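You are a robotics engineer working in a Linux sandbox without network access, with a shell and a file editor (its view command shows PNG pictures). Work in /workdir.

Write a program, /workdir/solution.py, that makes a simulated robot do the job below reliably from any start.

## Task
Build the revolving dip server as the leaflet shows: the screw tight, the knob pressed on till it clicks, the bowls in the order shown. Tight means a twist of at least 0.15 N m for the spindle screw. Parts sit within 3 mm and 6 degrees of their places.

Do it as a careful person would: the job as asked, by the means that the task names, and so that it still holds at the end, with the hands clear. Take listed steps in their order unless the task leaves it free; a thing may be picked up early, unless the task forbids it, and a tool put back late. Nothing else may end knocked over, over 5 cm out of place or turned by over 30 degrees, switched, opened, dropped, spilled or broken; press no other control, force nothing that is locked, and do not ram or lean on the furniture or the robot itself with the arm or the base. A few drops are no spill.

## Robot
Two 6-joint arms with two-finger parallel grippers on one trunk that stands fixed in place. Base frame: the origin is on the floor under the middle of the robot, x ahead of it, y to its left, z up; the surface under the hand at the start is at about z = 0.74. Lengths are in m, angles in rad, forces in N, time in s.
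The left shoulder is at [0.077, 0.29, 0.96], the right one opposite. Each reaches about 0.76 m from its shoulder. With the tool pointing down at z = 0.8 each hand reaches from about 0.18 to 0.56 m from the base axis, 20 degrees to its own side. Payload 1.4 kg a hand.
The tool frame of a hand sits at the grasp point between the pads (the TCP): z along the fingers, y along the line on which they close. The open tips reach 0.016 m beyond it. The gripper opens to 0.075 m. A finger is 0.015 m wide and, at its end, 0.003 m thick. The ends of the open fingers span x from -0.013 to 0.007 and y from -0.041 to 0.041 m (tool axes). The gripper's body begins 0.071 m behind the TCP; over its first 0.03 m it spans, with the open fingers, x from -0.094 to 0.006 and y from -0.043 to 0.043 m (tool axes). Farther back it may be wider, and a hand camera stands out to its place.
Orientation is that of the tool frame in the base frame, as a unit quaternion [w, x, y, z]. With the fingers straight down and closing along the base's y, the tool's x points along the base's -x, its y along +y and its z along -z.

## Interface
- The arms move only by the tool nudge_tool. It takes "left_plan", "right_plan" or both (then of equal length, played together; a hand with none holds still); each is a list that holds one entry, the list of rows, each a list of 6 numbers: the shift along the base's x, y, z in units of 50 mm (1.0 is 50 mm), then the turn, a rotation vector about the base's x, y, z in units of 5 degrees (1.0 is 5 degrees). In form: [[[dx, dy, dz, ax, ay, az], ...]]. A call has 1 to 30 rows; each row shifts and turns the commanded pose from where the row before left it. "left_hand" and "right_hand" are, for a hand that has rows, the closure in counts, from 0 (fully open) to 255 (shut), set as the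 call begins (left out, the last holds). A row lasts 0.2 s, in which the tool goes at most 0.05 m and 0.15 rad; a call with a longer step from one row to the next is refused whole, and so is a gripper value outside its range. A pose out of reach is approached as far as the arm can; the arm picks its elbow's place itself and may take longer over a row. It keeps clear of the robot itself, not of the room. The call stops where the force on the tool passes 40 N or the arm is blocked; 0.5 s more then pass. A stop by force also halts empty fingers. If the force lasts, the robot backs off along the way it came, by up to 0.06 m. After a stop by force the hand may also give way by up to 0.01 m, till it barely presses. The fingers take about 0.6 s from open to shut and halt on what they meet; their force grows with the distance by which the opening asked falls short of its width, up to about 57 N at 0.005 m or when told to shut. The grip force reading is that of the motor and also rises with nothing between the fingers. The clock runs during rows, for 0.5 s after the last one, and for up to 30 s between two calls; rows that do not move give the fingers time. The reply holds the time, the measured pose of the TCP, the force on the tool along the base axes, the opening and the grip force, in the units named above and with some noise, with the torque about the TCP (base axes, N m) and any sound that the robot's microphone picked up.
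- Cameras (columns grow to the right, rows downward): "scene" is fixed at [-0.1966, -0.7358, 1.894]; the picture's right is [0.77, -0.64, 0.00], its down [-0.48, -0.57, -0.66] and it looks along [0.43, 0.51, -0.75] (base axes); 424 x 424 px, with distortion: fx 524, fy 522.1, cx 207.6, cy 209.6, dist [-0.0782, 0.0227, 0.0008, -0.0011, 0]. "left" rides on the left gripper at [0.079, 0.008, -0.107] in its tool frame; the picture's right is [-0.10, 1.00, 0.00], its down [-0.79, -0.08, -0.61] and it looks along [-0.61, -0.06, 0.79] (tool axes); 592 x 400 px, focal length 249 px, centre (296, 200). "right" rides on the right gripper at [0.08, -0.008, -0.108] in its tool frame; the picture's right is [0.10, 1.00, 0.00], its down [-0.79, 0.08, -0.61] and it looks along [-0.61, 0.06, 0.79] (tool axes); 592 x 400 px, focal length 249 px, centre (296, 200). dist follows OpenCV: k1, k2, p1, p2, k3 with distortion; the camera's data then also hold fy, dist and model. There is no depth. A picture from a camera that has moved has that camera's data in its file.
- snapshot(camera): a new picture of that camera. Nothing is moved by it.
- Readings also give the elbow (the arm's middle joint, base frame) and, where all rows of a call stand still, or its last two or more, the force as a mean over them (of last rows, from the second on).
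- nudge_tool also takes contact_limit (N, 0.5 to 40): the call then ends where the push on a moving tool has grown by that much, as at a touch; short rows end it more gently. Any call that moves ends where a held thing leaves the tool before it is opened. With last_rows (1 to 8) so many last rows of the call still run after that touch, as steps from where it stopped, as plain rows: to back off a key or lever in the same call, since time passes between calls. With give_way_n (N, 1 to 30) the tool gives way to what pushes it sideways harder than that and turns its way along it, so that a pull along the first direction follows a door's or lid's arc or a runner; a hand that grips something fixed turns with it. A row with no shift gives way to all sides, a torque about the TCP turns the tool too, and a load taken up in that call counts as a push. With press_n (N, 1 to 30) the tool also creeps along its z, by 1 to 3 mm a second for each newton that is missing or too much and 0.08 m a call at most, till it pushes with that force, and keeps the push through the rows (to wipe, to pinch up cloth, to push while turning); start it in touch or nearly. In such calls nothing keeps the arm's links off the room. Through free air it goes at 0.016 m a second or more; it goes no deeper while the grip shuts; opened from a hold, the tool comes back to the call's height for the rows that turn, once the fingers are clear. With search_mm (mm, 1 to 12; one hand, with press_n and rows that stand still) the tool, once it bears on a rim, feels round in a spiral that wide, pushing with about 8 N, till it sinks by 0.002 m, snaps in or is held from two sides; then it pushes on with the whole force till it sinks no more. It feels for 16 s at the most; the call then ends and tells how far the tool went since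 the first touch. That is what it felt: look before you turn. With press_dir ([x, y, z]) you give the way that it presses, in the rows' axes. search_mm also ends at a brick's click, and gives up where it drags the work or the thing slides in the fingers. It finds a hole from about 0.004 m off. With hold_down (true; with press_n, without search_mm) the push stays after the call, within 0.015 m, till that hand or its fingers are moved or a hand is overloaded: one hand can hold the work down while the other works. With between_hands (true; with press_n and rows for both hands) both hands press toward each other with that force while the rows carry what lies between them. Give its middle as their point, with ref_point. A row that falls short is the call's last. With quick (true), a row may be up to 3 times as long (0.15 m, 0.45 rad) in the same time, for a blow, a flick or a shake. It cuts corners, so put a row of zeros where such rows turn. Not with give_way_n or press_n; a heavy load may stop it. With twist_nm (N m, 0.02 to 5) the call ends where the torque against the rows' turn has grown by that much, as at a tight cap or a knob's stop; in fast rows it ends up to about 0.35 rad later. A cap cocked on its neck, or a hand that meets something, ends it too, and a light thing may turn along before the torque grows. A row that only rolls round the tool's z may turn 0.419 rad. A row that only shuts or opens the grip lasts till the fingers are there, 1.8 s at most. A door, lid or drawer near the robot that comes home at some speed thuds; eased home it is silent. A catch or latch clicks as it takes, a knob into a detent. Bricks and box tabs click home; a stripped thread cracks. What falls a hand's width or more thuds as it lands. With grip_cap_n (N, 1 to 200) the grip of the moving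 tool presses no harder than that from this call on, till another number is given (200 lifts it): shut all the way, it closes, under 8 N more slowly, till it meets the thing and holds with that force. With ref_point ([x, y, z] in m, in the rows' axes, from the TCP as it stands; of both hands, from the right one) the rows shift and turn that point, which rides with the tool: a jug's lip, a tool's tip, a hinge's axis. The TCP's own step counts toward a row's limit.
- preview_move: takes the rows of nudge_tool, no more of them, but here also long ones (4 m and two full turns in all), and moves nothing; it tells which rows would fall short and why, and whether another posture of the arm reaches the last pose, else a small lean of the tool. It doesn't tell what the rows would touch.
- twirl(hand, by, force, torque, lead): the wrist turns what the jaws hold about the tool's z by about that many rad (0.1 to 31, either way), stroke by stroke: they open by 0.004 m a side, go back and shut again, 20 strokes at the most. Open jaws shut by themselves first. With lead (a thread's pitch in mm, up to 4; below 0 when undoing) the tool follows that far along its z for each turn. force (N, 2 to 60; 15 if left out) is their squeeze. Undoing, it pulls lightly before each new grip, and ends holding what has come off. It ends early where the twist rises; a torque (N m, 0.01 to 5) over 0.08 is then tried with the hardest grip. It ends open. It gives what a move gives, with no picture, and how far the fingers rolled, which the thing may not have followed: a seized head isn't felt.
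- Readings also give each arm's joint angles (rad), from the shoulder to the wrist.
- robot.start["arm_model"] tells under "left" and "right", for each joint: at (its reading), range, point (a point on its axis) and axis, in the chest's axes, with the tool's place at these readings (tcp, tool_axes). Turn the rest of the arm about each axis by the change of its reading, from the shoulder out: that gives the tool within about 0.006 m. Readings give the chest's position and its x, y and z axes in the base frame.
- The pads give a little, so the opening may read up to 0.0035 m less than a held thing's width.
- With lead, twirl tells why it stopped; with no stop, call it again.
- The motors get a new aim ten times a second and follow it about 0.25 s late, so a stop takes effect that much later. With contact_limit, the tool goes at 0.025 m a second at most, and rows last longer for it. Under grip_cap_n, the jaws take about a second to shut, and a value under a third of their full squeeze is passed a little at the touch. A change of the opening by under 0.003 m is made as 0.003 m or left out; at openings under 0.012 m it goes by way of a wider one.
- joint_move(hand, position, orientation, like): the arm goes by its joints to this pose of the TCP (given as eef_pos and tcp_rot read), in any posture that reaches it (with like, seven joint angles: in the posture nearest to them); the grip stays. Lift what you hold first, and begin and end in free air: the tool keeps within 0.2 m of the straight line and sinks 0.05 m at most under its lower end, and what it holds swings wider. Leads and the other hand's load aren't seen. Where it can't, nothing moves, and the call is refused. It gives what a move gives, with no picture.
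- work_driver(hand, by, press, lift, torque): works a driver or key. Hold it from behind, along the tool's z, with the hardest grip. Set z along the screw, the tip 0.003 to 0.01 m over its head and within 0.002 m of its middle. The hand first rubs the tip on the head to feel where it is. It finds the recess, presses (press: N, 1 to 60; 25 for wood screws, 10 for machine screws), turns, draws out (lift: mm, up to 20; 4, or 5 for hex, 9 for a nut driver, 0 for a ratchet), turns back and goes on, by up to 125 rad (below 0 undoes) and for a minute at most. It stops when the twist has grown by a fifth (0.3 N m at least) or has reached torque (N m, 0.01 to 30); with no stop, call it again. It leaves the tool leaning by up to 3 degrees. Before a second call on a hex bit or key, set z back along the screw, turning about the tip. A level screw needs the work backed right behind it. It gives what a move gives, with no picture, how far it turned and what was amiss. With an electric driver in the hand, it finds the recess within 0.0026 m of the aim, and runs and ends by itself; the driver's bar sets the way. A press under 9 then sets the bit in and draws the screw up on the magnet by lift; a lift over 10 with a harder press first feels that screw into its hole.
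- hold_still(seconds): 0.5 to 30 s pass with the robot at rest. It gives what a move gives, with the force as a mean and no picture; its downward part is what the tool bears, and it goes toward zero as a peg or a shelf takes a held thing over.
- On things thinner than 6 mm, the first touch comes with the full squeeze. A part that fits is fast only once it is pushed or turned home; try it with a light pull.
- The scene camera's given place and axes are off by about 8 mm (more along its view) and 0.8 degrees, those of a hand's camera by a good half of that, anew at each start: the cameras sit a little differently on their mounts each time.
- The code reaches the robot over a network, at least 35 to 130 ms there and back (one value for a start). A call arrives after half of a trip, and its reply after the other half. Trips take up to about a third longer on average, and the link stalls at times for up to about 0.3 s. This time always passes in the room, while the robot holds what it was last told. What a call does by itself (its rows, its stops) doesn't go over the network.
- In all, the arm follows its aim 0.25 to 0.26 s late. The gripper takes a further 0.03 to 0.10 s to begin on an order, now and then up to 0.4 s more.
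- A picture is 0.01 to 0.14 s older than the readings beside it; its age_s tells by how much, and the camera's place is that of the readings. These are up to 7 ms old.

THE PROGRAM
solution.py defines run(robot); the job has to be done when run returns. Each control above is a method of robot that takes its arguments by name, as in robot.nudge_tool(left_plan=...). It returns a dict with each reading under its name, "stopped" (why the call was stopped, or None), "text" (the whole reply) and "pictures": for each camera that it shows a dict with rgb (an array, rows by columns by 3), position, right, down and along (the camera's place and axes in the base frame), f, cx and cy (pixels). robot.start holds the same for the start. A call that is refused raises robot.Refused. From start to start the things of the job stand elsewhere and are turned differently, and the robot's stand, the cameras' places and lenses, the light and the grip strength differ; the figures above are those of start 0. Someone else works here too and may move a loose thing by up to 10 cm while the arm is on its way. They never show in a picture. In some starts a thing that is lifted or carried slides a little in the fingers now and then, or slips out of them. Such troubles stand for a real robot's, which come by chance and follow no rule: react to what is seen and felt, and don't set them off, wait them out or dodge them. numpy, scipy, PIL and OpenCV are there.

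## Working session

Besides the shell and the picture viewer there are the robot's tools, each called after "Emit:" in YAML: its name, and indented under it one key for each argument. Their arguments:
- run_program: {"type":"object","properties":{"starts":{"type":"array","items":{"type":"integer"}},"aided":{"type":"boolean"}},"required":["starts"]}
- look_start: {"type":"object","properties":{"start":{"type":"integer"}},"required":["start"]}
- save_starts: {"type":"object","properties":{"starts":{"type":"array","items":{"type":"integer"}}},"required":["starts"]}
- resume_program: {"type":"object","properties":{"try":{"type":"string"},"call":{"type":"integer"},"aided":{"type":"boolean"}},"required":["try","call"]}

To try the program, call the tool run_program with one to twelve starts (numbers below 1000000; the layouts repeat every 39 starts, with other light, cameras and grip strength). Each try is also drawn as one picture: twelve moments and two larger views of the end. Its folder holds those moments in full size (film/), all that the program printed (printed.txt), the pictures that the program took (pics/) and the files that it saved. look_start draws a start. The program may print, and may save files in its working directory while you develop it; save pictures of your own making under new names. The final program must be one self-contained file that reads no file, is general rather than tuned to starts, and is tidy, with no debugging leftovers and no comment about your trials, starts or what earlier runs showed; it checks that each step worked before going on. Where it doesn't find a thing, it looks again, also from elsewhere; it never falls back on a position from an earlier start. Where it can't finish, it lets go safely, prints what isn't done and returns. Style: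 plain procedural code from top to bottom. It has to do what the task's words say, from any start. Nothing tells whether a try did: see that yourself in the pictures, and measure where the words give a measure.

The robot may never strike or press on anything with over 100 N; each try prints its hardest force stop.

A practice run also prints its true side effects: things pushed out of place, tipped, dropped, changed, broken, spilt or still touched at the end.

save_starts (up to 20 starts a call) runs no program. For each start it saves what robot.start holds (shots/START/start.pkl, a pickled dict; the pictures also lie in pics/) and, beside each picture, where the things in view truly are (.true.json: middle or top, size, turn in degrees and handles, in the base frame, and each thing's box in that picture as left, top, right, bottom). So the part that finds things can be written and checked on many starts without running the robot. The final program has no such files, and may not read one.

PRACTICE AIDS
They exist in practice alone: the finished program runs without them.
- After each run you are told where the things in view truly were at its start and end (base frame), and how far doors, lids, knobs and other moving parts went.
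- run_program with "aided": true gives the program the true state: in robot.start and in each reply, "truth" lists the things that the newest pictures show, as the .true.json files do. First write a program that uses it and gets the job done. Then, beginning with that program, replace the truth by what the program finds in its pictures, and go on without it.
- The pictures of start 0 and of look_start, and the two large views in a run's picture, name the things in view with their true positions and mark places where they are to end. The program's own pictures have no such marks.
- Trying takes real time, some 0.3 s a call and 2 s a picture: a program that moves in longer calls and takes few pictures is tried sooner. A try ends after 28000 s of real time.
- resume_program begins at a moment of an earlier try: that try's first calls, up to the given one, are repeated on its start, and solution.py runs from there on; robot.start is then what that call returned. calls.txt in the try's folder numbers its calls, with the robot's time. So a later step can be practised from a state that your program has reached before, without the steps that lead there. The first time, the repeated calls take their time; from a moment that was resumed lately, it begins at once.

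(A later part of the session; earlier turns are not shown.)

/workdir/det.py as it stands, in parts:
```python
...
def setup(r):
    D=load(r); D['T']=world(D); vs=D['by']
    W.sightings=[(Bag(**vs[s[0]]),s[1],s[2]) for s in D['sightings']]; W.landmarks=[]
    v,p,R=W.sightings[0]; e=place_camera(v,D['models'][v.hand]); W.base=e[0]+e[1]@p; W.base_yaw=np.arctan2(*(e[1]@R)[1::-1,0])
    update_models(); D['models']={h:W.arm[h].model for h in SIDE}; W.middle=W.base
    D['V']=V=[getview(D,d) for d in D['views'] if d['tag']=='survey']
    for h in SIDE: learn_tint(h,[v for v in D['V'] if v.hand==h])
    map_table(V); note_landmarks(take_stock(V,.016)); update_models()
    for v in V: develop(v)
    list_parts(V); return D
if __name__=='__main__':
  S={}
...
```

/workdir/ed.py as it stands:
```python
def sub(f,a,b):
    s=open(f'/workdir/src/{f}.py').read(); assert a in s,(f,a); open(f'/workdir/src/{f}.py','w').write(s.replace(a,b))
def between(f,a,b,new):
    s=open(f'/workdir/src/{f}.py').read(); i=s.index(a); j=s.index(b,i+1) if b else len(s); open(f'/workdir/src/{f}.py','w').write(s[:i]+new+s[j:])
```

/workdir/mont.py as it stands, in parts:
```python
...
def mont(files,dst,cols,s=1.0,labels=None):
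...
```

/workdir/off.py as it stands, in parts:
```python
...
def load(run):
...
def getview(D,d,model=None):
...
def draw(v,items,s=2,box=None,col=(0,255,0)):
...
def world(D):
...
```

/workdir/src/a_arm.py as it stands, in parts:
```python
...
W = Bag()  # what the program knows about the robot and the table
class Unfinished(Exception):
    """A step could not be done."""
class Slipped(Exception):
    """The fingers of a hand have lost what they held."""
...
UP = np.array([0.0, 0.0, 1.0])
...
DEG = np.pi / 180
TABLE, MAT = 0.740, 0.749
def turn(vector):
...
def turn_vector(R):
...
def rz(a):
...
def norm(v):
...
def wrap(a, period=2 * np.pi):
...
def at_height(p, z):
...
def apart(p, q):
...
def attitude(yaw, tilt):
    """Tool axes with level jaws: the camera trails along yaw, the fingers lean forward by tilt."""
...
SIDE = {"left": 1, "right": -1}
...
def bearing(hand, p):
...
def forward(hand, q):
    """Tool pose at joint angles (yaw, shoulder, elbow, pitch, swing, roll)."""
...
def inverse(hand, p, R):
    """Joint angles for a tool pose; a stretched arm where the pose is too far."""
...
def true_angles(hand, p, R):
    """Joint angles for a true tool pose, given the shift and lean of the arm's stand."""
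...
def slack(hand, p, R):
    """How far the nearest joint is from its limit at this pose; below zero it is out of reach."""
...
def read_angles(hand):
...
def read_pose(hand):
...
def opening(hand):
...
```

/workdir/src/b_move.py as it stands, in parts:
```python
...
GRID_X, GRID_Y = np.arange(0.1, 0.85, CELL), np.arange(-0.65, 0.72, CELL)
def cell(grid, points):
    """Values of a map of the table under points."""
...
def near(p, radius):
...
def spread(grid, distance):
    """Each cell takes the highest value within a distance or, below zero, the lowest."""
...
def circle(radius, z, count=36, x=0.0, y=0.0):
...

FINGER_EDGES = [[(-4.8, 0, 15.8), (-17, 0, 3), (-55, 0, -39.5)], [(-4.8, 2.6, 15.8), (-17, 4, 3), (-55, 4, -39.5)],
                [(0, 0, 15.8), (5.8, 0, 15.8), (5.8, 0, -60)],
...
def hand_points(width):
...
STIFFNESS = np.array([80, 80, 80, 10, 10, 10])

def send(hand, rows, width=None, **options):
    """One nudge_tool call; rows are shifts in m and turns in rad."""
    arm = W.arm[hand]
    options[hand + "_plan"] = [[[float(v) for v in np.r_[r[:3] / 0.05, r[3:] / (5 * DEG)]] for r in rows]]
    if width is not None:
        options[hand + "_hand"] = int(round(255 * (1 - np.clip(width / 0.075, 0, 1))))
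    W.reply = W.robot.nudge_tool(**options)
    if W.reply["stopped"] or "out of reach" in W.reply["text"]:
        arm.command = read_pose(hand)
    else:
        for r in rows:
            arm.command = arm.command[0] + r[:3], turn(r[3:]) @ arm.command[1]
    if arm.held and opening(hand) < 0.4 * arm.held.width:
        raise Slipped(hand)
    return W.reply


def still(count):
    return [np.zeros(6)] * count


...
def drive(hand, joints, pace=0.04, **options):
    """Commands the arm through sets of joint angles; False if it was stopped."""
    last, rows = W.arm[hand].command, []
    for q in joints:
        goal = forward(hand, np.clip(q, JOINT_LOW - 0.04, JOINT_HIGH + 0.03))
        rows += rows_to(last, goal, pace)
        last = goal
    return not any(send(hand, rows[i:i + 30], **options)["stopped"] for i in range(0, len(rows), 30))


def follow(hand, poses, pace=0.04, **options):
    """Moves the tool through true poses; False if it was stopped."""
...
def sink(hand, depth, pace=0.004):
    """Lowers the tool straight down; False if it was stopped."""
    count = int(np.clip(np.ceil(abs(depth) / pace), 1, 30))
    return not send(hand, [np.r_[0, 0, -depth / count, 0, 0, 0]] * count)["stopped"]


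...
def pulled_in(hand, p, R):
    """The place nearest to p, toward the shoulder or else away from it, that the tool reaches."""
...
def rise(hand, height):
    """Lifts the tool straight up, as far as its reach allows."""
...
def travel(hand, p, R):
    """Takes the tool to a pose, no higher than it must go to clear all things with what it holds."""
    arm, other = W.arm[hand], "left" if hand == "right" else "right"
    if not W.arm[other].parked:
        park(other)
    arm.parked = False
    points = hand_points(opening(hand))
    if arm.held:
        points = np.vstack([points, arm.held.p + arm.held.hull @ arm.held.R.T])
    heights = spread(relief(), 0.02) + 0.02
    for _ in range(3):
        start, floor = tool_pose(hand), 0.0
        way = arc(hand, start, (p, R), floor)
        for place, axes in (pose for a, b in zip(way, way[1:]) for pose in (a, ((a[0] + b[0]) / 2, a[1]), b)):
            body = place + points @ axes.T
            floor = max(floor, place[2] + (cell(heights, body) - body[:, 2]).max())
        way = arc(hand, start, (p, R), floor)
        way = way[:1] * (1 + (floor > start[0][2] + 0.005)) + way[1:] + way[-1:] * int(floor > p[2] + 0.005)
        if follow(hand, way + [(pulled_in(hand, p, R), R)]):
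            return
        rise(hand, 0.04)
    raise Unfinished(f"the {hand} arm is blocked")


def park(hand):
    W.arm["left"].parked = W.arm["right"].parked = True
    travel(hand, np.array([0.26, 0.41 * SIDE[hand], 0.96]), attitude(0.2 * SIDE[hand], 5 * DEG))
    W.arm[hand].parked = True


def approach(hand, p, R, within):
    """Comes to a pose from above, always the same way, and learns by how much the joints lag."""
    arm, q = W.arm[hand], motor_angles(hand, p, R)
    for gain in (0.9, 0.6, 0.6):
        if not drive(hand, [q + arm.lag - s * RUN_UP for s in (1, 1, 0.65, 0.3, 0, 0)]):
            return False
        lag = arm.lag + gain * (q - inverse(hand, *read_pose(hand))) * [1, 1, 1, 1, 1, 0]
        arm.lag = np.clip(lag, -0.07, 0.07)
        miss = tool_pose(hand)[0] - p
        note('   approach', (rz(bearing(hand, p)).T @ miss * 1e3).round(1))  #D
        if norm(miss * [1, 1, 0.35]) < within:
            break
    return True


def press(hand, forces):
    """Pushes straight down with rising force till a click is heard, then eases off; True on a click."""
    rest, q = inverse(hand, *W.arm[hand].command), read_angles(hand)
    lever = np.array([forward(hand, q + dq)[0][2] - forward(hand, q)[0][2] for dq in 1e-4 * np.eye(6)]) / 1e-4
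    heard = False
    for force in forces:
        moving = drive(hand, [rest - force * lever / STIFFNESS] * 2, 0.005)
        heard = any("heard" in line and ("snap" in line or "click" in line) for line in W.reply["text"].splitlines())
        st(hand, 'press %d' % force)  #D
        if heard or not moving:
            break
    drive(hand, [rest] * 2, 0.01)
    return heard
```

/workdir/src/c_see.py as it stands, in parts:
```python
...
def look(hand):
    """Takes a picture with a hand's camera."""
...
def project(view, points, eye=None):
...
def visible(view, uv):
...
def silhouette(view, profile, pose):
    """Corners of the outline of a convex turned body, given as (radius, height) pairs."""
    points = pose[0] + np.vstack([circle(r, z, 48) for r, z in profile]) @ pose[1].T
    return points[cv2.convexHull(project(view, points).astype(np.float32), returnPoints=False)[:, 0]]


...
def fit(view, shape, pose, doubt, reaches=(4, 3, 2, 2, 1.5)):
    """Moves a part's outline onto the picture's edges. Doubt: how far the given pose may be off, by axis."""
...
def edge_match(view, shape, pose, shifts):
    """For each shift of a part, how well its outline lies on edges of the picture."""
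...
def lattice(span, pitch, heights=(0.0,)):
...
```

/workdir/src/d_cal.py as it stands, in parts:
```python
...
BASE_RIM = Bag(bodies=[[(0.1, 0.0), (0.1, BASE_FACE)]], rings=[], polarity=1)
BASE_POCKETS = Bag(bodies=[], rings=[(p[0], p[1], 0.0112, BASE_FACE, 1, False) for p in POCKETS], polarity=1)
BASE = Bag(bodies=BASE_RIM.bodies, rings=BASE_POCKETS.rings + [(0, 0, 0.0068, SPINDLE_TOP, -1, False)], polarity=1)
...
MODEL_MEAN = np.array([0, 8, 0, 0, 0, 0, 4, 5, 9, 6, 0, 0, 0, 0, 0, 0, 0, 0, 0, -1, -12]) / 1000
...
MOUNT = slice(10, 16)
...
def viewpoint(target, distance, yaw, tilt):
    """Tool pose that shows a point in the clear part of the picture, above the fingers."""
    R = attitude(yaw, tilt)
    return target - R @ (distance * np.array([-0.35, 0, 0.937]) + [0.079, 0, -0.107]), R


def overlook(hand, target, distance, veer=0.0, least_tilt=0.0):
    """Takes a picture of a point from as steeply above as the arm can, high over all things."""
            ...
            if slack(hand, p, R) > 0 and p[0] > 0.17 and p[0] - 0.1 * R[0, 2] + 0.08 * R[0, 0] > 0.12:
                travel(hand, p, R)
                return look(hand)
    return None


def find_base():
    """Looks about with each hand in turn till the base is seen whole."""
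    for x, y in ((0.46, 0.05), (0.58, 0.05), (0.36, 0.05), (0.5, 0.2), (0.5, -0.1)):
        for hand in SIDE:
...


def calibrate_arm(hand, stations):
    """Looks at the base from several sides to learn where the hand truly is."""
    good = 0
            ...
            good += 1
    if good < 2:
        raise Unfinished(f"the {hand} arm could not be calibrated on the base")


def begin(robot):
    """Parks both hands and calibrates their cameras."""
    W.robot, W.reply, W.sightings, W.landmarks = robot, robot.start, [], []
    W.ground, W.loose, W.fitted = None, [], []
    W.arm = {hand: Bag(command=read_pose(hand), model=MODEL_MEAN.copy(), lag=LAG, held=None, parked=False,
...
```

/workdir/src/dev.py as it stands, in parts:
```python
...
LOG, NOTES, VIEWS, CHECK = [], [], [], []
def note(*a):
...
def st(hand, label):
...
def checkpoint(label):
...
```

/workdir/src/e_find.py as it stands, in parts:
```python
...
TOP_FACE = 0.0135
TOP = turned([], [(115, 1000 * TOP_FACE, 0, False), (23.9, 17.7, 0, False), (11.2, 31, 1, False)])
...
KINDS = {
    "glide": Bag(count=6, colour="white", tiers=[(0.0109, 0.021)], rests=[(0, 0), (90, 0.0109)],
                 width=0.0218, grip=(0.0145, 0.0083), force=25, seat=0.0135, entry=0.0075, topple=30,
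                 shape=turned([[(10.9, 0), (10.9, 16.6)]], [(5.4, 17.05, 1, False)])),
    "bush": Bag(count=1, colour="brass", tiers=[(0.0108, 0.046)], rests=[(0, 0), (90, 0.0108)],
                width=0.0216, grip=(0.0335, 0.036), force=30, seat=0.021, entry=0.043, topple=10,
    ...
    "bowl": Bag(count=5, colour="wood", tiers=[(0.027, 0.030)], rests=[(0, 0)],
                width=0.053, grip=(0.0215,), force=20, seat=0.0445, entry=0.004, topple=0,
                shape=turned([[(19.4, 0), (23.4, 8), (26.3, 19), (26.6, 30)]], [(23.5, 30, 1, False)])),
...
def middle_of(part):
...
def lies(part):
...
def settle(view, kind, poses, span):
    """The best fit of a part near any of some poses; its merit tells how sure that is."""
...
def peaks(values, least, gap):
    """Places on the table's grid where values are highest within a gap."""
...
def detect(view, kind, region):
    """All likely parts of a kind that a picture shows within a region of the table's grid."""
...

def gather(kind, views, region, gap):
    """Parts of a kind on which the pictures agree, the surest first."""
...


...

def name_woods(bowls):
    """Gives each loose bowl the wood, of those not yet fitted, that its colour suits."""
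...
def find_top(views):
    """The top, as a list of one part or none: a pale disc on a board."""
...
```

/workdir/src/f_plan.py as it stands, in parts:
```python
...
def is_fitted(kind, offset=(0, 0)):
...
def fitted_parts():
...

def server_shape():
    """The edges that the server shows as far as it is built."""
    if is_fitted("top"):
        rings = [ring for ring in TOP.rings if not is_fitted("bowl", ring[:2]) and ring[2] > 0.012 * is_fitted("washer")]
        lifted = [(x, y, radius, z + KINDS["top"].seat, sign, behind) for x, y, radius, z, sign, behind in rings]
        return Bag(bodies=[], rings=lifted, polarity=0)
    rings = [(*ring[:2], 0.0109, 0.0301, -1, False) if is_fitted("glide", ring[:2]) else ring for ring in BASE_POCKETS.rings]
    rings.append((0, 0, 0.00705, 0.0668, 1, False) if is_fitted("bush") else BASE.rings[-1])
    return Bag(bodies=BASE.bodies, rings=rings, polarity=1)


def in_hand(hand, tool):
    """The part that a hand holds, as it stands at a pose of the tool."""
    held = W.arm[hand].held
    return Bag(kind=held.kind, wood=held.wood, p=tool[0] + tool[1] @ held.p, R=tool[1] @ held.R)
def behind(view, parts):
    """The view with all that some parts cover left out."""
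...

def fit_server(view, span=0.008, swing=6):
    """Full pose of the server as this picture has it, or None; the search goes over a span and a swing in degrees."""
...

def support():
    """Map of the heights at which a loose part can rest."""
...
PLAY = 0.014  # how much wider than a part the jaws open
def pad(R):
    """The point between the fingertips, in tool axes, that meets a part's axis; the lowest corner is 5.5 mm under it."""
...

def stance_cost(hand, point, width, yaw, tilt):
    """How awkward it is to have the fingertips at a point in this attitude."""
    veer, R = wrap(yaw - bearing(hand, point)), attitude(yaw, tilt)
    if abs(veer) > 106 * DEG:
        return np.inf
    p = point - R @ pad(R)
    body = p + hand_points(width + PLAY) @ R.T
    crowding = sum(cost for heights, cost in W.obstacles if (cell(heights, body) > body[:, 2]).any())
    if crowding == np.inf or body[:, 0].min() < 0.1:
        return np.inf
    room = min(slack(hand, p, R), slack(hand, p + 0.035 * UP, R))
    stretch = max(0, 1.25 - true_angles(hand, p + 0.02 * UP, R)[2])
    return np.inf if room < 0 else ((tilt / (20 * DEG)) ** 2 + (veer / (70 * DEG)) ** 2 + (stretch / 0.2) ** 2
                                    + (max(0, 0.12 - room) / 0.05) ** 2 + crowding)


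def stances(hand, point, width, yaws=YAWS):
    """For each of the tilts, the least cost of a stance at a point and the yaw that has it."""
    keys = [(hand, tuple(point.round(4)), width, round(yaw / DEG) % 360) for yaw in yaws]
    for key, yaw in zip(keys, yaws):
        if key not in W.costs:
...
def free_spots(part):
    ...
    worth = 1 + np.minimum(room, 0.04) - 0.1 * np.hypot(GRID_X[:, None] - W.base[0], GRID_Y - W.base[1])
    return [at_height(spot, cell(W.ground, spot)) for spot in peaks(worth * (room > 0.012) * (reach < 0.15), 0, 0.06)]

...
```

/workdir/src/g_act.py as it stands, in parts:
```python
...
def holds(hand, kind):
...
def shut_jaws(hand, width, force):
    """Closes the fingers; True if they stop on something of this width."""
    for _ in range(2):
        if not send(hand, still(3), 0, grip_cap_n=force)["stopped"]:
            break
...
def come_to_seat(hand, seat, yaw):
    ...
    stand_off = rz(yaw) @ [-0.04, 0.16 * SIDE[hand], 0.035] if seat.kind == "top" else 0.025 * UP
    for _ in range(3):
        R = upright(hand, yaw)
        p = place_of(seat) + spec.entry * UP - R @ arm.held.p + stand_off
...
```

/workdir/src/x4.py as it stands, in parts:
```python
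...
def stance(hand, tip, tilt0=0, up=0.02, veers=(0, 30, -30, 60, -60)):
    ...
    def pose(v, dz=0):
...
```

```bash
cd /workdir && cat > t3.py <<'E'
from off import *
D=load('019_start0')
for l in D['log']:
    if l['n']>=272 and l['call']=='nudge_tool':
        h='right' if 'right_plan' in l['args'] else 'left'
        rows=np.array(l['args'][h+'_plan'][0])
        print(l['n'],h,len(rows),(rows[:,:3].sum(0)*.05).round(3),l['r'][h+'_eef_pos'],np.round(l['r'][h+'_joint angles'],2),str(l['r']['stopped'])[:60],[x[:150] for x in l['extra']])
E
python3 t3.py; tail -5 runs/019_start0/notes.txt | cut -c1-200; cat runs/019_start0/printed.txt | tail -5
```

```text
273 right 2 [0. 0. 0.] [0.2621, -0.4146, 0.9584] [-0.48 -0.1   0.    2.    1.13  1.54 -0.31] None []
274 left 22 [-0.146  0.402  0.149] [0.2627, 0.4054, 0.9553] [-0.43 -0.02  0.    1.94  1.2   1.58 -0.19] None []
275 right 23 [-0.051  0.279 -0.143] [0.2137, -0.1326, 0.8674] [ 1.18  0.46  0.    1.96  1.18  1.9  -0.6 ] None ["right hand out of reach, approached as far as the arm can: row 22 (row 22: the arm would meet the robot's body; short by 0.023 m and 0.0 rad)"]
276 right 7 [-0.    -0.001 -0.074] [0.2137, -0.1327, 0.8674] [ 1.18  0.46  0.    1.96  1.18  1.9  -0.6 ] None ["right hand out of reach, approached as far as the arm can: row 1 (row 1: the arm would meet the robot's body; short by 0.027 m and 0.017 rad)"]
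277 right 7 [-0.008 -0.02  -0.094] [0.2137, -0.1327, 0.8674] [ 1.18  0.46  0.    1.96  1.18  1.9  -0.6 ] None ["right hand out of reach, approached as far as the arm can: row 1 (row 1: the arm would meet the robot's body; short by 0.038 m and 0.035 rad)"]
278 right 7 [-0.009 -0.023 -0.093] [0.2137, -0.1327, 0.8674] [ 1.18  0.46  0.    1.96  1.18  1.9  -0.6 ] None ["right hand out of reach, approached as far as the arm can: row 1 (row 1: the arm would meet the robot's body; short by 0.037 m and 0.035 rad)"]
279 right 1 [0. 0. 0.] [0.2137, -0.1327, 0.8674] [ 1.18  0.46  0.    1.96  1.18  1.9  -0.6 ] None []
281 right 13 [0.116 0.168 0.03 ] [0.2137, -0.1328, 0.8674] [ 1.18  0.46  0.    1.96  1.18  1.9  -0.6 ] None ["right hand out of reach, approached as far as the arm can: row 1 (row 1: the arm would meet the robot's body; short by 0.034 m and 0.07 rad)"]
282 right 1 [0. 0. 0.] [0.2137, -0.1328, 0.8674] [ 1.18  0.46  0.    1.96  1.18  1.9  -0.6 ] None []
284 right 10 [0.147 0.116 0.079] [0.2137, -0.1328, 0.8673] [ 1.18  0.46  0.    1.96  1.18  1.9  -0.6 ] None ["right hand out of reach, approached as far as the arm can: row 1 (row 1: the arm would meet the robot's body; short by 0.033 m and 0.07 rad)"]
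285 right 1 [0. 0. 0.] [0.2137, -0.1328, 0.8673] [ 1.18  0.46  0.    1.96  1.18  1.9  -0.6 ] None []
287 right 19 [0.059 0.189 0.081] [0.2137, -0.1329, 0.8673] [ 1.18  0.46  0.    1.96  1.18  1.9  -0.6 ] None ["right hand out of reach, approached as far as the arm can: row 1 (row 1: the arm would meet the robot's body; short by 0.031 m and 0.07 rad)"]
288 right 1 [0. 0. 0.] [0.2137, -0.1329, 0.8673] [ 1.18  0.46  0.    1.96  1.18  1.9  -0.6 ] None []
290 right 13 [ 0.124  0.179 -0.007] [0.2137, -0.1329, 0.8673] [ 1.18  0.46  0.    1.96  1.18  1.9  -0.6 ] None ["right hand out of reach, approached as far as the arm can: row 1 (row 1: the arm would meet the robot's body; short by 0.031 m and 0.07 rad)"]
291 right 1 [0. 0. 0.] [0.2136, -0.1329, 0.8673] [ 1.18  0.46  0.    1.96  1.18  1.9  -0.6 ] None []
293 right 22 [ 0.047 -0.278  0.061] [0.2136, -0.1329, 0.8672] [ 1.18  0.46  0.    1.96  1.18  1.9  -0.6 ] None ["right hand out of reach, approached as far as the arm can: row 1 (row 1: the arm would meet the robot's body; short by 0.025 m and 0.07 rad)"]
[290] ! None ["right hand out of reach, approached as far as the arm can: row 1 (row 1: the arm would meet the robot's body; short by 0.031 m and 0.07 rad)"]
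[292]    server 0.95 42 [ 0.5  2.6 -2. ] [0.008 0.017 0.004] [1.2 0.8 2. ]
[292]    server 0.93 42 [ 0.5  2.6 -1.9] [ 0.007  0.013 -0.003] [1.2 0.8 1.9]
[293] ! None ["right hand out of reach, approached as far as the arm can: row 1 (row 1: the arm would meet the robot's body; short by 0.025 m and 0.07 rad)"]
[293] real time 386.8387
Not done: the server was lost from sight
```

```bash
cd /workdir
cat > e1.py <<'E'
from ed import *
# ---- motion
between('b_move','def send(','def still(','''def send(hand, rows, width=None, **options):
    """One nudge_tool call; rows are shifts in m and turns in rad. False if it ended early."""
    arm = W.arm[hand]
    options[hand + "_plan"] = [[[float(v) for v in np.r_[r[:3] / 0.05, r[3:] / (5 * DEG)]] for r in rows]]
    if width is not None:
        options[hand + "_hand"] = int(round(255 * (1 - np.clip(width / 0.075, 0, 1))))
    W.reply = W.robot.nudge_tool(**options)
    text = W.reply["text"]
    if W.reply["stopped"] or "out of reach" in text:
        arm.command = read_pose(hand)
    else:
        for r in rows:
            arm.command = arm.command[0] + r[:3], turn(r[3:]) @ arm.command[1]
    W.heard += [line for line in text.splitlines() if line.startswith("heard")]
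    if arm.held and (opening(hand) < 0.4 * arm.held.width or "left the tool" in text):
        raise Slipped(hand)
    return not W.reply["stopped"] and "robot's body" not in text


''')
sub('b_move','return not any(send(hand, rows[i:i + 30], **options)["stopped"] for i in range(0, len(rows), 30))','return all(send(hand, rows[i:i + 30], **options) for i in range(0, len(rows), 30))')
sub('b_move','return not send(hand, [np.r_[0, 0, -depth / count, 0, 0, 0]] * count)["stopped"]','return send(hand, [np.r_[0, 0, -depth / count, 0, 0, 0]] * count)')
sub('b_move','''    """Takes the tool to a pose, no higher than it must go to clear all things with what it holds."""''','''    """Takes the tool to a pose, no higher than it must go to clear all things; False if its way is barred."""''')
sub('b_move','''        if follow(hand, way + [(pulled_in(hand, p, R), R)]):
            return
        rise(hand, 0.04)
    raise Unfinished(f"the {hand} arm is blocked")
''','''        if follow(hand, way + [(pulled_in(hand, p, R), R)], 0.018 if arm.held else 0.04):
            return True
        send(hand, [np.r_[0.012 * ("robot's body" in W.reply["text"]), 0, 0.008, 0, 0, 0]] * 4)
    return False
''')
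sub('b_move','    for _ in range(3):\n        start, floor','    for _ in range(2):\n        start, floor')
between('b_move','def park(','def approach(','''def park(hand):
    W.arm["left"].parked = W.arm["right"].parked = True
    if not any(travel(hand, np.array([x, 0.41 * SIDE[hand], 0.96]), attitude(0.2 * SIDE[hand], 5 * DEG)) for x in (0.28, 0.32)):
        raise Unfinished(f"the {hand} arm is blocked")
    W.arm[hand].parked = True


''')
between('b_move','def press(',None,'''def clicked():
    return any("snap" in sound or "click" in sound for sound in W.heard)


def press(hand, forces):
    """Pushes straight down with rising force till a click is heard, then eases off."""
    rest, q = inverse(hand, *W.arm[hand].command), read_angles(hand)
    lever = np.array([forward(hand, q + dq)[0][2] - forward(hand, q)[0][2] for dq in 1e-4 * np.eye(6)]) / 1e-4
    for force in forces:
        if clicked() or not drive(hand, [rest - force * lever / STIFFNESS] * 2, 0.005):
            break
        st(hand, 'press %d' % force)  #D
    drive(hand, [rest] * 2, 0.01)
''')
sub('g_act','''        if not send(hand, still(3), 0, grip_cap_n=force)["stopped"]:''','''        if send(hand, still(3), 0, grip_cap_n=force):''')
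# ---- outlines of bodies off the axis
sub('c_see','''given as (radius, height) pairs."""
    points = pose[0] + np.vstack([circle(r, z, 48) for r, z in profile]) @ pose[1].T''','''given as circles: radius, height and, if off the axis, x and y."""
    points = pose[0] + np.vstack([circle(r, z, 48, *centre) for r, z, *centre in profile]) @ pose[1].T''')
# ---- calibration
sub('d_cal','''                travel(hand, p, R)
                return look(hand)''','''                return look(hand) if travel(hand, p, R) else None''')
sub('d_cal','''    """Looks at the base from several sides to learn where the hand truly is."""''','''    """Looks at the base from several sides to learn where the hand truly is; False if it saw too little."""''')
sub('d_cal','''    if good < 2:
        raise Unfinished(f"the {hand} arm could not be calibrated on the base")
''','''    return good > 2
''')
sub('d_cal','''    W.robot, W.reply, W.sightings, W.landmarks = robot, robot.start, [], []
    W.ground, W.loose, W.fitted = None, [], []''','''    W.robot, W.reply, W.heard = robot, robot.start, []
    W.ground, W.loose, W.fitted, W.barred, W.dropped, W.searches = None, [], [], [], [], 0''')
sub('d_cal','''    """Looks about with each hand in turn till the base is seen whole."""
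''','''    """Begins the calibration afresh: looks about with each hand in turn till the base is seen whole."""
    W.sightings, W.landmarks = [], []
    for arm in W.arm.values():
        arm.model = MODEL_MEAN.copy()
        arm.model[MOUNT] = arm.mount
''')
E
python3 e1.py; cat > t3.py <<'E'
from off import *
D=load('019_start22'); T=D['views'][-1]['truth']
for d in D['views'][::-1]:
    T=d['truth']; b=[t for t in T if 'top' in t['name']]
    if b and sum('bowl' in t['name'] for t in T)==5:
        print(d['n'],b[0]['centre'],[(t['name'][:4],round(apart(t['centre'],b[0]['centre']),4),round(np.degrees(np.arctan2(*(np.array(t['centre'])-b[0]['centre'])[1::-1])),1),t['tilt']) for t in T if 'bowl' in t['name']]); break
print(T[0])
E
python3 t3.py; grep -h "heard" runs/019*22/notes.txt runs/016*/notes.txt| cut -c1-100 | sort | uniq -c | head
```

```text
1245 [0.436, 0.047, 0.791] [('waln', 0.0794, np.float64(109.1), 0), ('cher', 0.079, np.float64(-178.5), 0), ('purp', 0.0794, np.float64(-106.8), 0), ('oak ', 0.0804, np.float64(-34.9), 0), ('pada', 0.0794, np.float64(36.3), 0)]
{'name': 'server base', 'centre': [0.436, 0.046, 0.772], 'size': [0.2, 0.2, 0.064], 'yaw': -75.0, 'tilt': 0, 'foot_top_z': [0.74, 0.804]}
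      1 [51] nudge_tool None ['heard: snap']
      1 [702] ! None ['heard: snap']
```

```bash
cd /workdir && cat > e2.py <<'E'
from ed import *
# ---- finding
between('e_find','def gather(','def name_woods(','''def in_sight(view, part):
    middle = middle_of(part)
    return (visible(view, project(view, middle + circle(KINDS[part.kind].radius, 0, 6))).all()
            and norm(middle - view.eye[0]) < 1.9 * (view.eye[0][2] - middle[2]))


def gather(kind, views, region, gap):
    """Likely parts of a kind; each has the merit that all pictures of its place give it, less the worst."""
    found = [f for view in views for f in detect(view, kind, region) if f.merit > 0.5 and f.count >= 12]
    tried, parts = [], []
    for f in sorted(found, key=lambda f: -f.merit * min(f.count, 30)):
        if not cell(region, middle_of(f)) or any(apart(middle_of(f), middle_of(g)) < gap and lies(f) == lies(g) for g in tried):
            continue
        tried.append(f)
        seen = [f] + [settle(view, kind, [(f.p, f.R)], 0.6 * gap) for view in views if view is not f.view and in_sight(view, f)]
        merits = sorted([g.merit for g in seen] + [0.5] * (len(seen) == 1), reverse=True)
        best = max(seen, key=lambda g: g.merit ** 3 * g.count)
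        parts.append(Bag(kind=kind, wood=None, p=best.p, R=best.R, merit=np.mean(merits[:max(2, len(merits) - 1)]),
                         seen=[g for g in seen if g.merit > 0.5]))
    return parts


def take_stock(views, gap, sought=None):
    """The loose parts; where two claim the same place, the surer one has it. The sought kind may lie on the server."""
    wanted = {kind: spec.count - sum(seat.kind == kind for seat in W.fitted) for kind, spec in KINDS.items()}
    server = near(W.base, 0.115 if is_fitted("top") else 0.1)
    face = server.copy()
    for part in fitted_parts():
        if part.kind != "top" and not (part.kind == "glide" and is_fitted("top")):
            face &= ~near(part.p, KINDS[part.kind].radius + 0.004)
    found = [part for kind in KINDS if wanted[kind] and kind != "top"
             for part in gather(kind, views, np.where(server, face & (kind == sought), W.region), gap)]
    parts = []
    for part in sorted(found, key=lambda part: -part.merit):
        room = all(apart(middle_of(part), middle_of(other)) > 0.8 * (KINDS[part.kind].radius + KINDS[other.kind].radius)
                   for other in parts)
        if room and part.merit > 0.52 and sum(other.kind == part.kind for other in parts) < wanted[part.kind]:
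            parts.append(part)
        elif room: note('  spare', part.kind, '%.2f' % part.merit, part.p.round(3), lies(part))  #D
    return parts + (find_top(views) if wanted["top"] else [])


''')
# ---- server
between('f_plan','def server_shape(','def in_hand(','''def server_shape():
    """The edges that the server shows as far as it is built."""
    if is_fitted("top"):
        rings = [ring for ring in TOP.rings if not is_fitted("bowl", ring[:2]) and ring[2] > 0.012 * is_fitted("washer")]
        bodies = [[(r, z + seat.offset[2], *seat.offset[:2]) for r, z in KINDS[seat.kind].shape.bodies[0]]
                  for seat in W.fitted if seat.kind in ("knob", "bowl")]
        rings = [(x, y, radius, z + KINDS["top"].seat, sign, True) for x, y, radius, z, sign, _ in rings]
        return Bag(bodies=bodies, rings=rings, polarity=0, sunk=KINDS["top"].seat + TOP_FACE - 0.0005)
    rings = [(*ring[:2], 0.0109, 0.0301, -1, False) if is_fitted("glide", ring[:2]) else ring for ring in BASE_POCKETS.rings]
    rings.append((0, 0, 0.00705, 0.0668, 1, False) if is_fitted("bush") else BASE.rings[-1])
    return Bag(bodies=BASE.bodies, rings=rings, polarity=1)


''')
between('f_plan','def fit_server(','def support(','''def clear_view(view, part):
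    """The view without the knob and the bowls that stand between the camera and a part."""
    return behind(view, [other for other in fitted_parts() if other.kind in ("knob", "bowl")
                         and apart(other.p, view.eye[0]) < apart(part.p, view.eye[0]) - 0.01])


def fit_server(view, span=0.008, swing=6):
    """Full pose of the server as this picture has it, or None; the search goes over a span and a swing in degrees."""
    shape, place = server_shape(), W.base
    view = behind(view, [in_hand(view.hand, view.grip)] if W.arm[view.hand].held else [])
    if span > 0.01:
        rim = Bag(bodies=[], rings=shape.rings[:1], polarity=0) if is_fitted("top") else BASE_RIM
        shifts = lattice(span, 0.002 if span < 0.05 else 0.003)
        place = place + shifts[edge_match(view, rim, (place, np.eye(3)), shifts).argmax()]
    shifts, swings = lattice(0.008, 0.0016), np.arange(-swing, swing + 1, 1.5)
    match = np.array([edge_match(view, shape, (place, rz(W.base_yaw + a * DEG)), shifts) - 0.012 * abs(a) / swing
                      for a in swings]) - 1.5 * np.linalg.norm(shifts, axis=1)
    i, j = np.unravel_index(match.argmax(), match.shape)
    found = fit(view, shape, (place + shifts[j], rz(W.base_yaw + swings[i] * DEG)), [0.003, 0.003, 0.003, 0.012, 0.012, 0.03])
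    note('   server %.2f %d' % (found.score, found.count), ((found.p - W.base) * 1e3).round(1), turn_vector(found.R @ rz(-W.base_yaw)).round(3), (found.spread[:3] * 1e3).round(1))  #D
    if found.score < 0.5 or found.count < (40 if span < 0.01 else 70):
        return None
    W.base, W.base_yaw = at_height(found.p, TABLE), W.base_yaw + turn_vector(found.R @ rz(-W.base_yaw))[2]
    return found


''')
between('f_plan','def stance_cost(','def stances(','''def stance_cost(hand, point, width, yaw, tilt):
    """How awkward it is to have the fingertips at a point in this attitude."""
    veer, R = wrap(yaw - bearing(hand, point)), attitude(yaw, tilt)
    if abs(veer) > 106 * DEG:
        return np.inf
    p = point - R @ pad(R)
    body = p + hand_points(width + PLAY) @ R.T
    crowding = sum(cost for heights, cost in W.obstacles if (cell(heights, body) > body[:, 2]).any())
    room = min(slack(hand, p, R), slack(hand, p + 0.035 * UP, R)) if crowding < np.inf else -1
    if room < 0 or body[:, 0].min() < 0.09:
        return np.inf
    sight = np.linspace(p + R @ CAMERA + 0.02 * UP, point + 0.01 * UP, 16)[:-2]
    failures = sum(side == hand and apart(place, point) < 0.02 and (axes * R).sum() > 2.85 for side, place, axes in W.barred)
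    stretch = max(0, 1.25 - true_angles(hand, p + 0.02 * UP, R)[2])
    return ((tilt / (20 * DEG)) ** 2 + (veer / (70 * DEG)) ** 2 + (stretch / 0.2) ** 2 + (max(0, 0.12 - room) / 0.05) ** 2
            + (max(0, 0.18 - body[:, 0].min()) / 0.025) ** 2 + crowding + 12 * failures
            + 6 * (cell(W.obstacles[0][0], sight) > sight[:, 2]).any())


''')
sub('b_move','FINGER_EDGES = ','CAMERA = np.array([0.079, 0, -0.107])\nFINGER_EDGES = ')
sub('d_cal','+ [0.079, 0, -0.107])','+ CAMERA)')
sub('f_plan','''    return [at_height(spot, cell(W.ground, spot)) for spot in peaks(worth * (room > 0.012) * (reach < 0.15), 0, 0.06)]''','''    worth *= (room > 0.012) & (reach < 0.15) & (GRID_X[:, None] > 0.26)
    return [at_height(spot, cell(W.ground, spot)) for spot in peaks(worth, 0, 0.06)]''')
sub('e_find','seat=0.0445, entry=0.004','seat=0.0415, entry=0.007')
E
python3 e2.py; python3 - <<'E'
import re
s=open('/workdir/det.py').read()
s=s.replace("d['tag']=='survey']","d['tag']=='survey' or ('look_about' in d['tag'] and d['n']<100)]").replace("W.landmarks=[]","W.landmarks=[]; W.barred=[]; W.dropped=[]")
s=s[:s.index("if __name__")]+'''def report(D):
    T=D['truth0']+[t for d in D['views'] if d['n']<100 for t in d['truth'] or []]; out=[]
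    for p in W.loose:
        c=[t for t in T if p.kind in t['name'].split()[-1]]
        if not c: continue
        t=min(c,key=lambda t:apart(t['centre'],middle_of(p))); e=apart(t['centre'],middle_of(p))
        bad=e>.016 or (t['tilt']>45)!=bool(lies(p)) or (p.kind=='bowl' and t['name'].split()[0]!=p.wood)
        if bad or getattr(p,'merit',1)<.75: out.append('%s%s %.2f e%.0f'%('BAD ' if bad else '',p.kind,getattr(p,'merit',1),e*1e3))
    return out
if __name__=='__main__':
  S=pickle.load(open('v/stock.pkl','rb')) if os.path.exists('v/stock.pkl') else {}
  for r in sorted(os.path.basename(r) for a in sys.argv[1:] for r in glob.glob('runs/'+a)):
    D=setup(r); W.reply={'t':0}; N=NOTES[:]; checkpoint('x'); S[r]=CHECK[-1][2]; NOTES.clear()
    k=max(i for i,n in enumerate(N) if 'wood' in n); N=N[[i for i,n in enumerate(N[:k]) if 'spare' in n or 1][0]:]
    sp=sorted({' '.join(n.split()[2:4]) for n in N if 'spare' in n},key=lambda s:-float(s.split()[1]))[:3]
    print(r,len(W.loose),report(D),sp,' '.join(n.split()[2][:3]+n[n.index('[',3):n.index(']',5)+1] for n in sorted(N) if 'wood' in n),flush=True)
  pickle.dump(S,open('v/stock.pkl','wb'))
'''
open('/workdir/det.py','w').write(s)
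E
time python3 det.py '017*' '019*'
```

```text
017_start13 16 [] ['screw 0.57', 'screw 0.56', 'screw 0.49'] che[0.1002 0.3031] oak[0.0101 0.2613] pad[0.2376 0.2926] pur[0.2464 0.0886] wal[0.1015 0.1869]
017_start17 16 ['screw 0.69 e10'] ['washer 0.53', 'washer 0.52', 'screw 0.51'] che[0.0962 0.3048] oak[-0.0023  0.2998] pad[0.2451 0.323 ] pur[0.2227 0.0806] wal[0.0978 0.1864]
017_start21 16 ['BAD glide 0.92 e17', 'BAD screw 0.92 e23', 'BAD bowl 0.90 e26', 'BAD glide 0.89 e18', 'BAD bowl 0.88 e29', 'BAD bowl 0.85 e26', 'BAD washer 0.81 e23', 'BAD glide 0.81 e19', 'BAD knob 0.80 e25', 'BAD glide 0.80 e21', 'BAD glide 0.80 e21', 'BAD bowl 0.79 e28', 'BAD glide 0.77 e22', 'BAD bowl 0.65 e28', 'BAD bush 0.64 e25', 'BAD top 1.00 e19'] ['washer 0.57', 'washer 0.56', 'washer 0.55'] che[0.0826 0.3251] oak[-0.0084  0.3099] pad[0.2288 0.2526] pur[0.2405 0.1157] wal[0.059 0.292]
017_start27 16 [] ['washer 0.62', 'washer 0.61', 'washer 0.60'] che[0.1008 0.3044] oak[-0.0193  0.3381] pad[0.2562 0.3602] pur[0.257  0.0946] wal[0.1021 0.189 ]
017_start3 16 ['glide 0.74 e3'] ['glide 0.52', 'glide 0.49', 'washer 0.48'] che[0.0997 0.299 ] oak[-0.0041  0.3094] pad[0.255  0.3638] pur[0.2431 0.1008] wal[0.0998 0.1897]
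017_start30 16 [] ['washer 0.59', 'washer 0.57', 'washer 0.54'] che[0.1006 0.2771] oak[-0.0017  0.2698] pad[0.2459 0.3501] pur[0.2336 0.0818] wal[0.0954 0.1935]
017_start31 16 ['bush 0.72 e8'] ['screw 0.58', 'washer 0.56', 'washer 0.55'] che[0.0925 0.321 ] oak[0.014  0.2775] pad[0.2468 0.3223] pur[0.2563 0.1125] wal[0.0998 0.1996]
017_start32 16 ['BAD bowl 0.91 e17', 'BAD bowl 0.88 e18', 'BAD bowl 0.88 e16', 'BAD bush 0.83 e16'] ['screw 0.59', 'screw 0.58', 'washer 0.56'] che[0.0954 0.3254] oak[-0.0089  0.3234] pad[0.2538 0.3337] pur[0.2657 0.0947] wal[0.1034 0.1648]
019_start0 16 ['bush 0.70 e5'] ['glide 0.52', 'screw 0.51', 'washer 0.51'] che[0.0963 0.2925] oak[-0.0148  0.3216] pad[0.2311 0.2878] pur[0.2374 0.0928] wal[0.1014 0.1869]
019_start22 16 ['knob 0.73 e9', 'bowl 0.68 e9', 'screw 0.55 e7'] ['washer 0.56', 'washer 0.55', 'washer 0.54'] che[0.0966 0.2935] oak[-0.0259  0.3642] pad[0.2282 0.311 ] pur[0.2369 0.0951] wal[0.096  0.1852]
real	5m12.393s
user	5m5.656s
sys	0m2.700s
```

```bash
cd /workdir && cat > t1.py <<'E'
from off import *
S=pickle.load(open('v/stock.pkl','rb')); ims=[]; lab=[]
for r in ('019_start22','017_start17','017_start32'):
    D=load(r); vars(W).update(pickle.loads(zlib.decompress(S[r]))); M={h:W.arm[h].model for h in SIDE}
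    V=[getview(D,d,M[d['hand']]) for d in D['views'] if d['tag']=='survey' or ('look_about' in d['tag'] and d['n']<100)]
    P=sorted(gather('screw',V,W.region&~near(W.base,.1),.012),key=lambda p:-p.merit)
    for p in P[:2+(r[-2:]=='32')]:
        for g in sorted([settle(v,'screw',[(p.p,p.R)],.007) for v in V if in_sight(v,p)],key=lambda g:-g.merit)[:3]:
            u=project(g.view,middle_of(g)[None])[0]
            im=draw(g.view,[(KINDS['screw'].shape,(g.p,g.R))],4,(u[0]-20,u[1]-20,u[0]+20,u[1]+20))
            ims.append(im); lab.append('%s %.2f %.2f %d'%(r[-2:],p.merit,g.merit,g.count))
mont(ims,'v/a.png',7,1.0,lab)
D=load('017_start21'); vars(W).update(pickle.loads(zlib.decompress(S['017_start21']))); T=world(D)
for p in W.loose[::2]:
    t=min([t for t in T if p.kind in t['name']],key=lambda t:apart(t['centre'],middle_of(p))); print(p.kind,t['centre'],((middle_of(p)-t['centre'])*1e3).round())
print(W.base,[t['centre'] for t in T if 'base' in t['name']],[(W.arm[h].model*1e3).round() for h in SIDE])
E
python3 t1.py
```

```text
glide [0.402, 0.361, 0.759] [17.  5.  1.]
bowl [0.666, -0.201, 0.764] [25.  7. -2.]
bowl [0.669, -0.47, 0.764] [29.  4. -1.]
washer [0.405, -0.31, 0.759] [23.  1.  0.]
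knob [0.555, -0.22, 0.77] [24.  5. -1.]
glide [0.542, 0.141, 0.759] [20.  6.  0.]
glide [0.638, 0.151, 0.759] [20.  9.  1.]
bush [0.371, -0.397, 0.772] [25.  1. -0.]
[ 0.5504 -0.0191  0.74  ] [[0.528, -0.023, 0.772]] [array([  3.,  -2.,  -9., -62.,  19.,   6.,   5.,   3.,   0.,   7.,  -3.,   1.,   5.,   4.,   0.,   5.,  -1.,   3.,   1.,  -1.,   1.]), array([ -2.,   9., -13., -74.,  22., -71.,   1.,   6.,  14.,   5.,   1.,   2.,  -6.,   5.,   1.,   7.,   1.,  -3.,   0., -11., -13.])]
```

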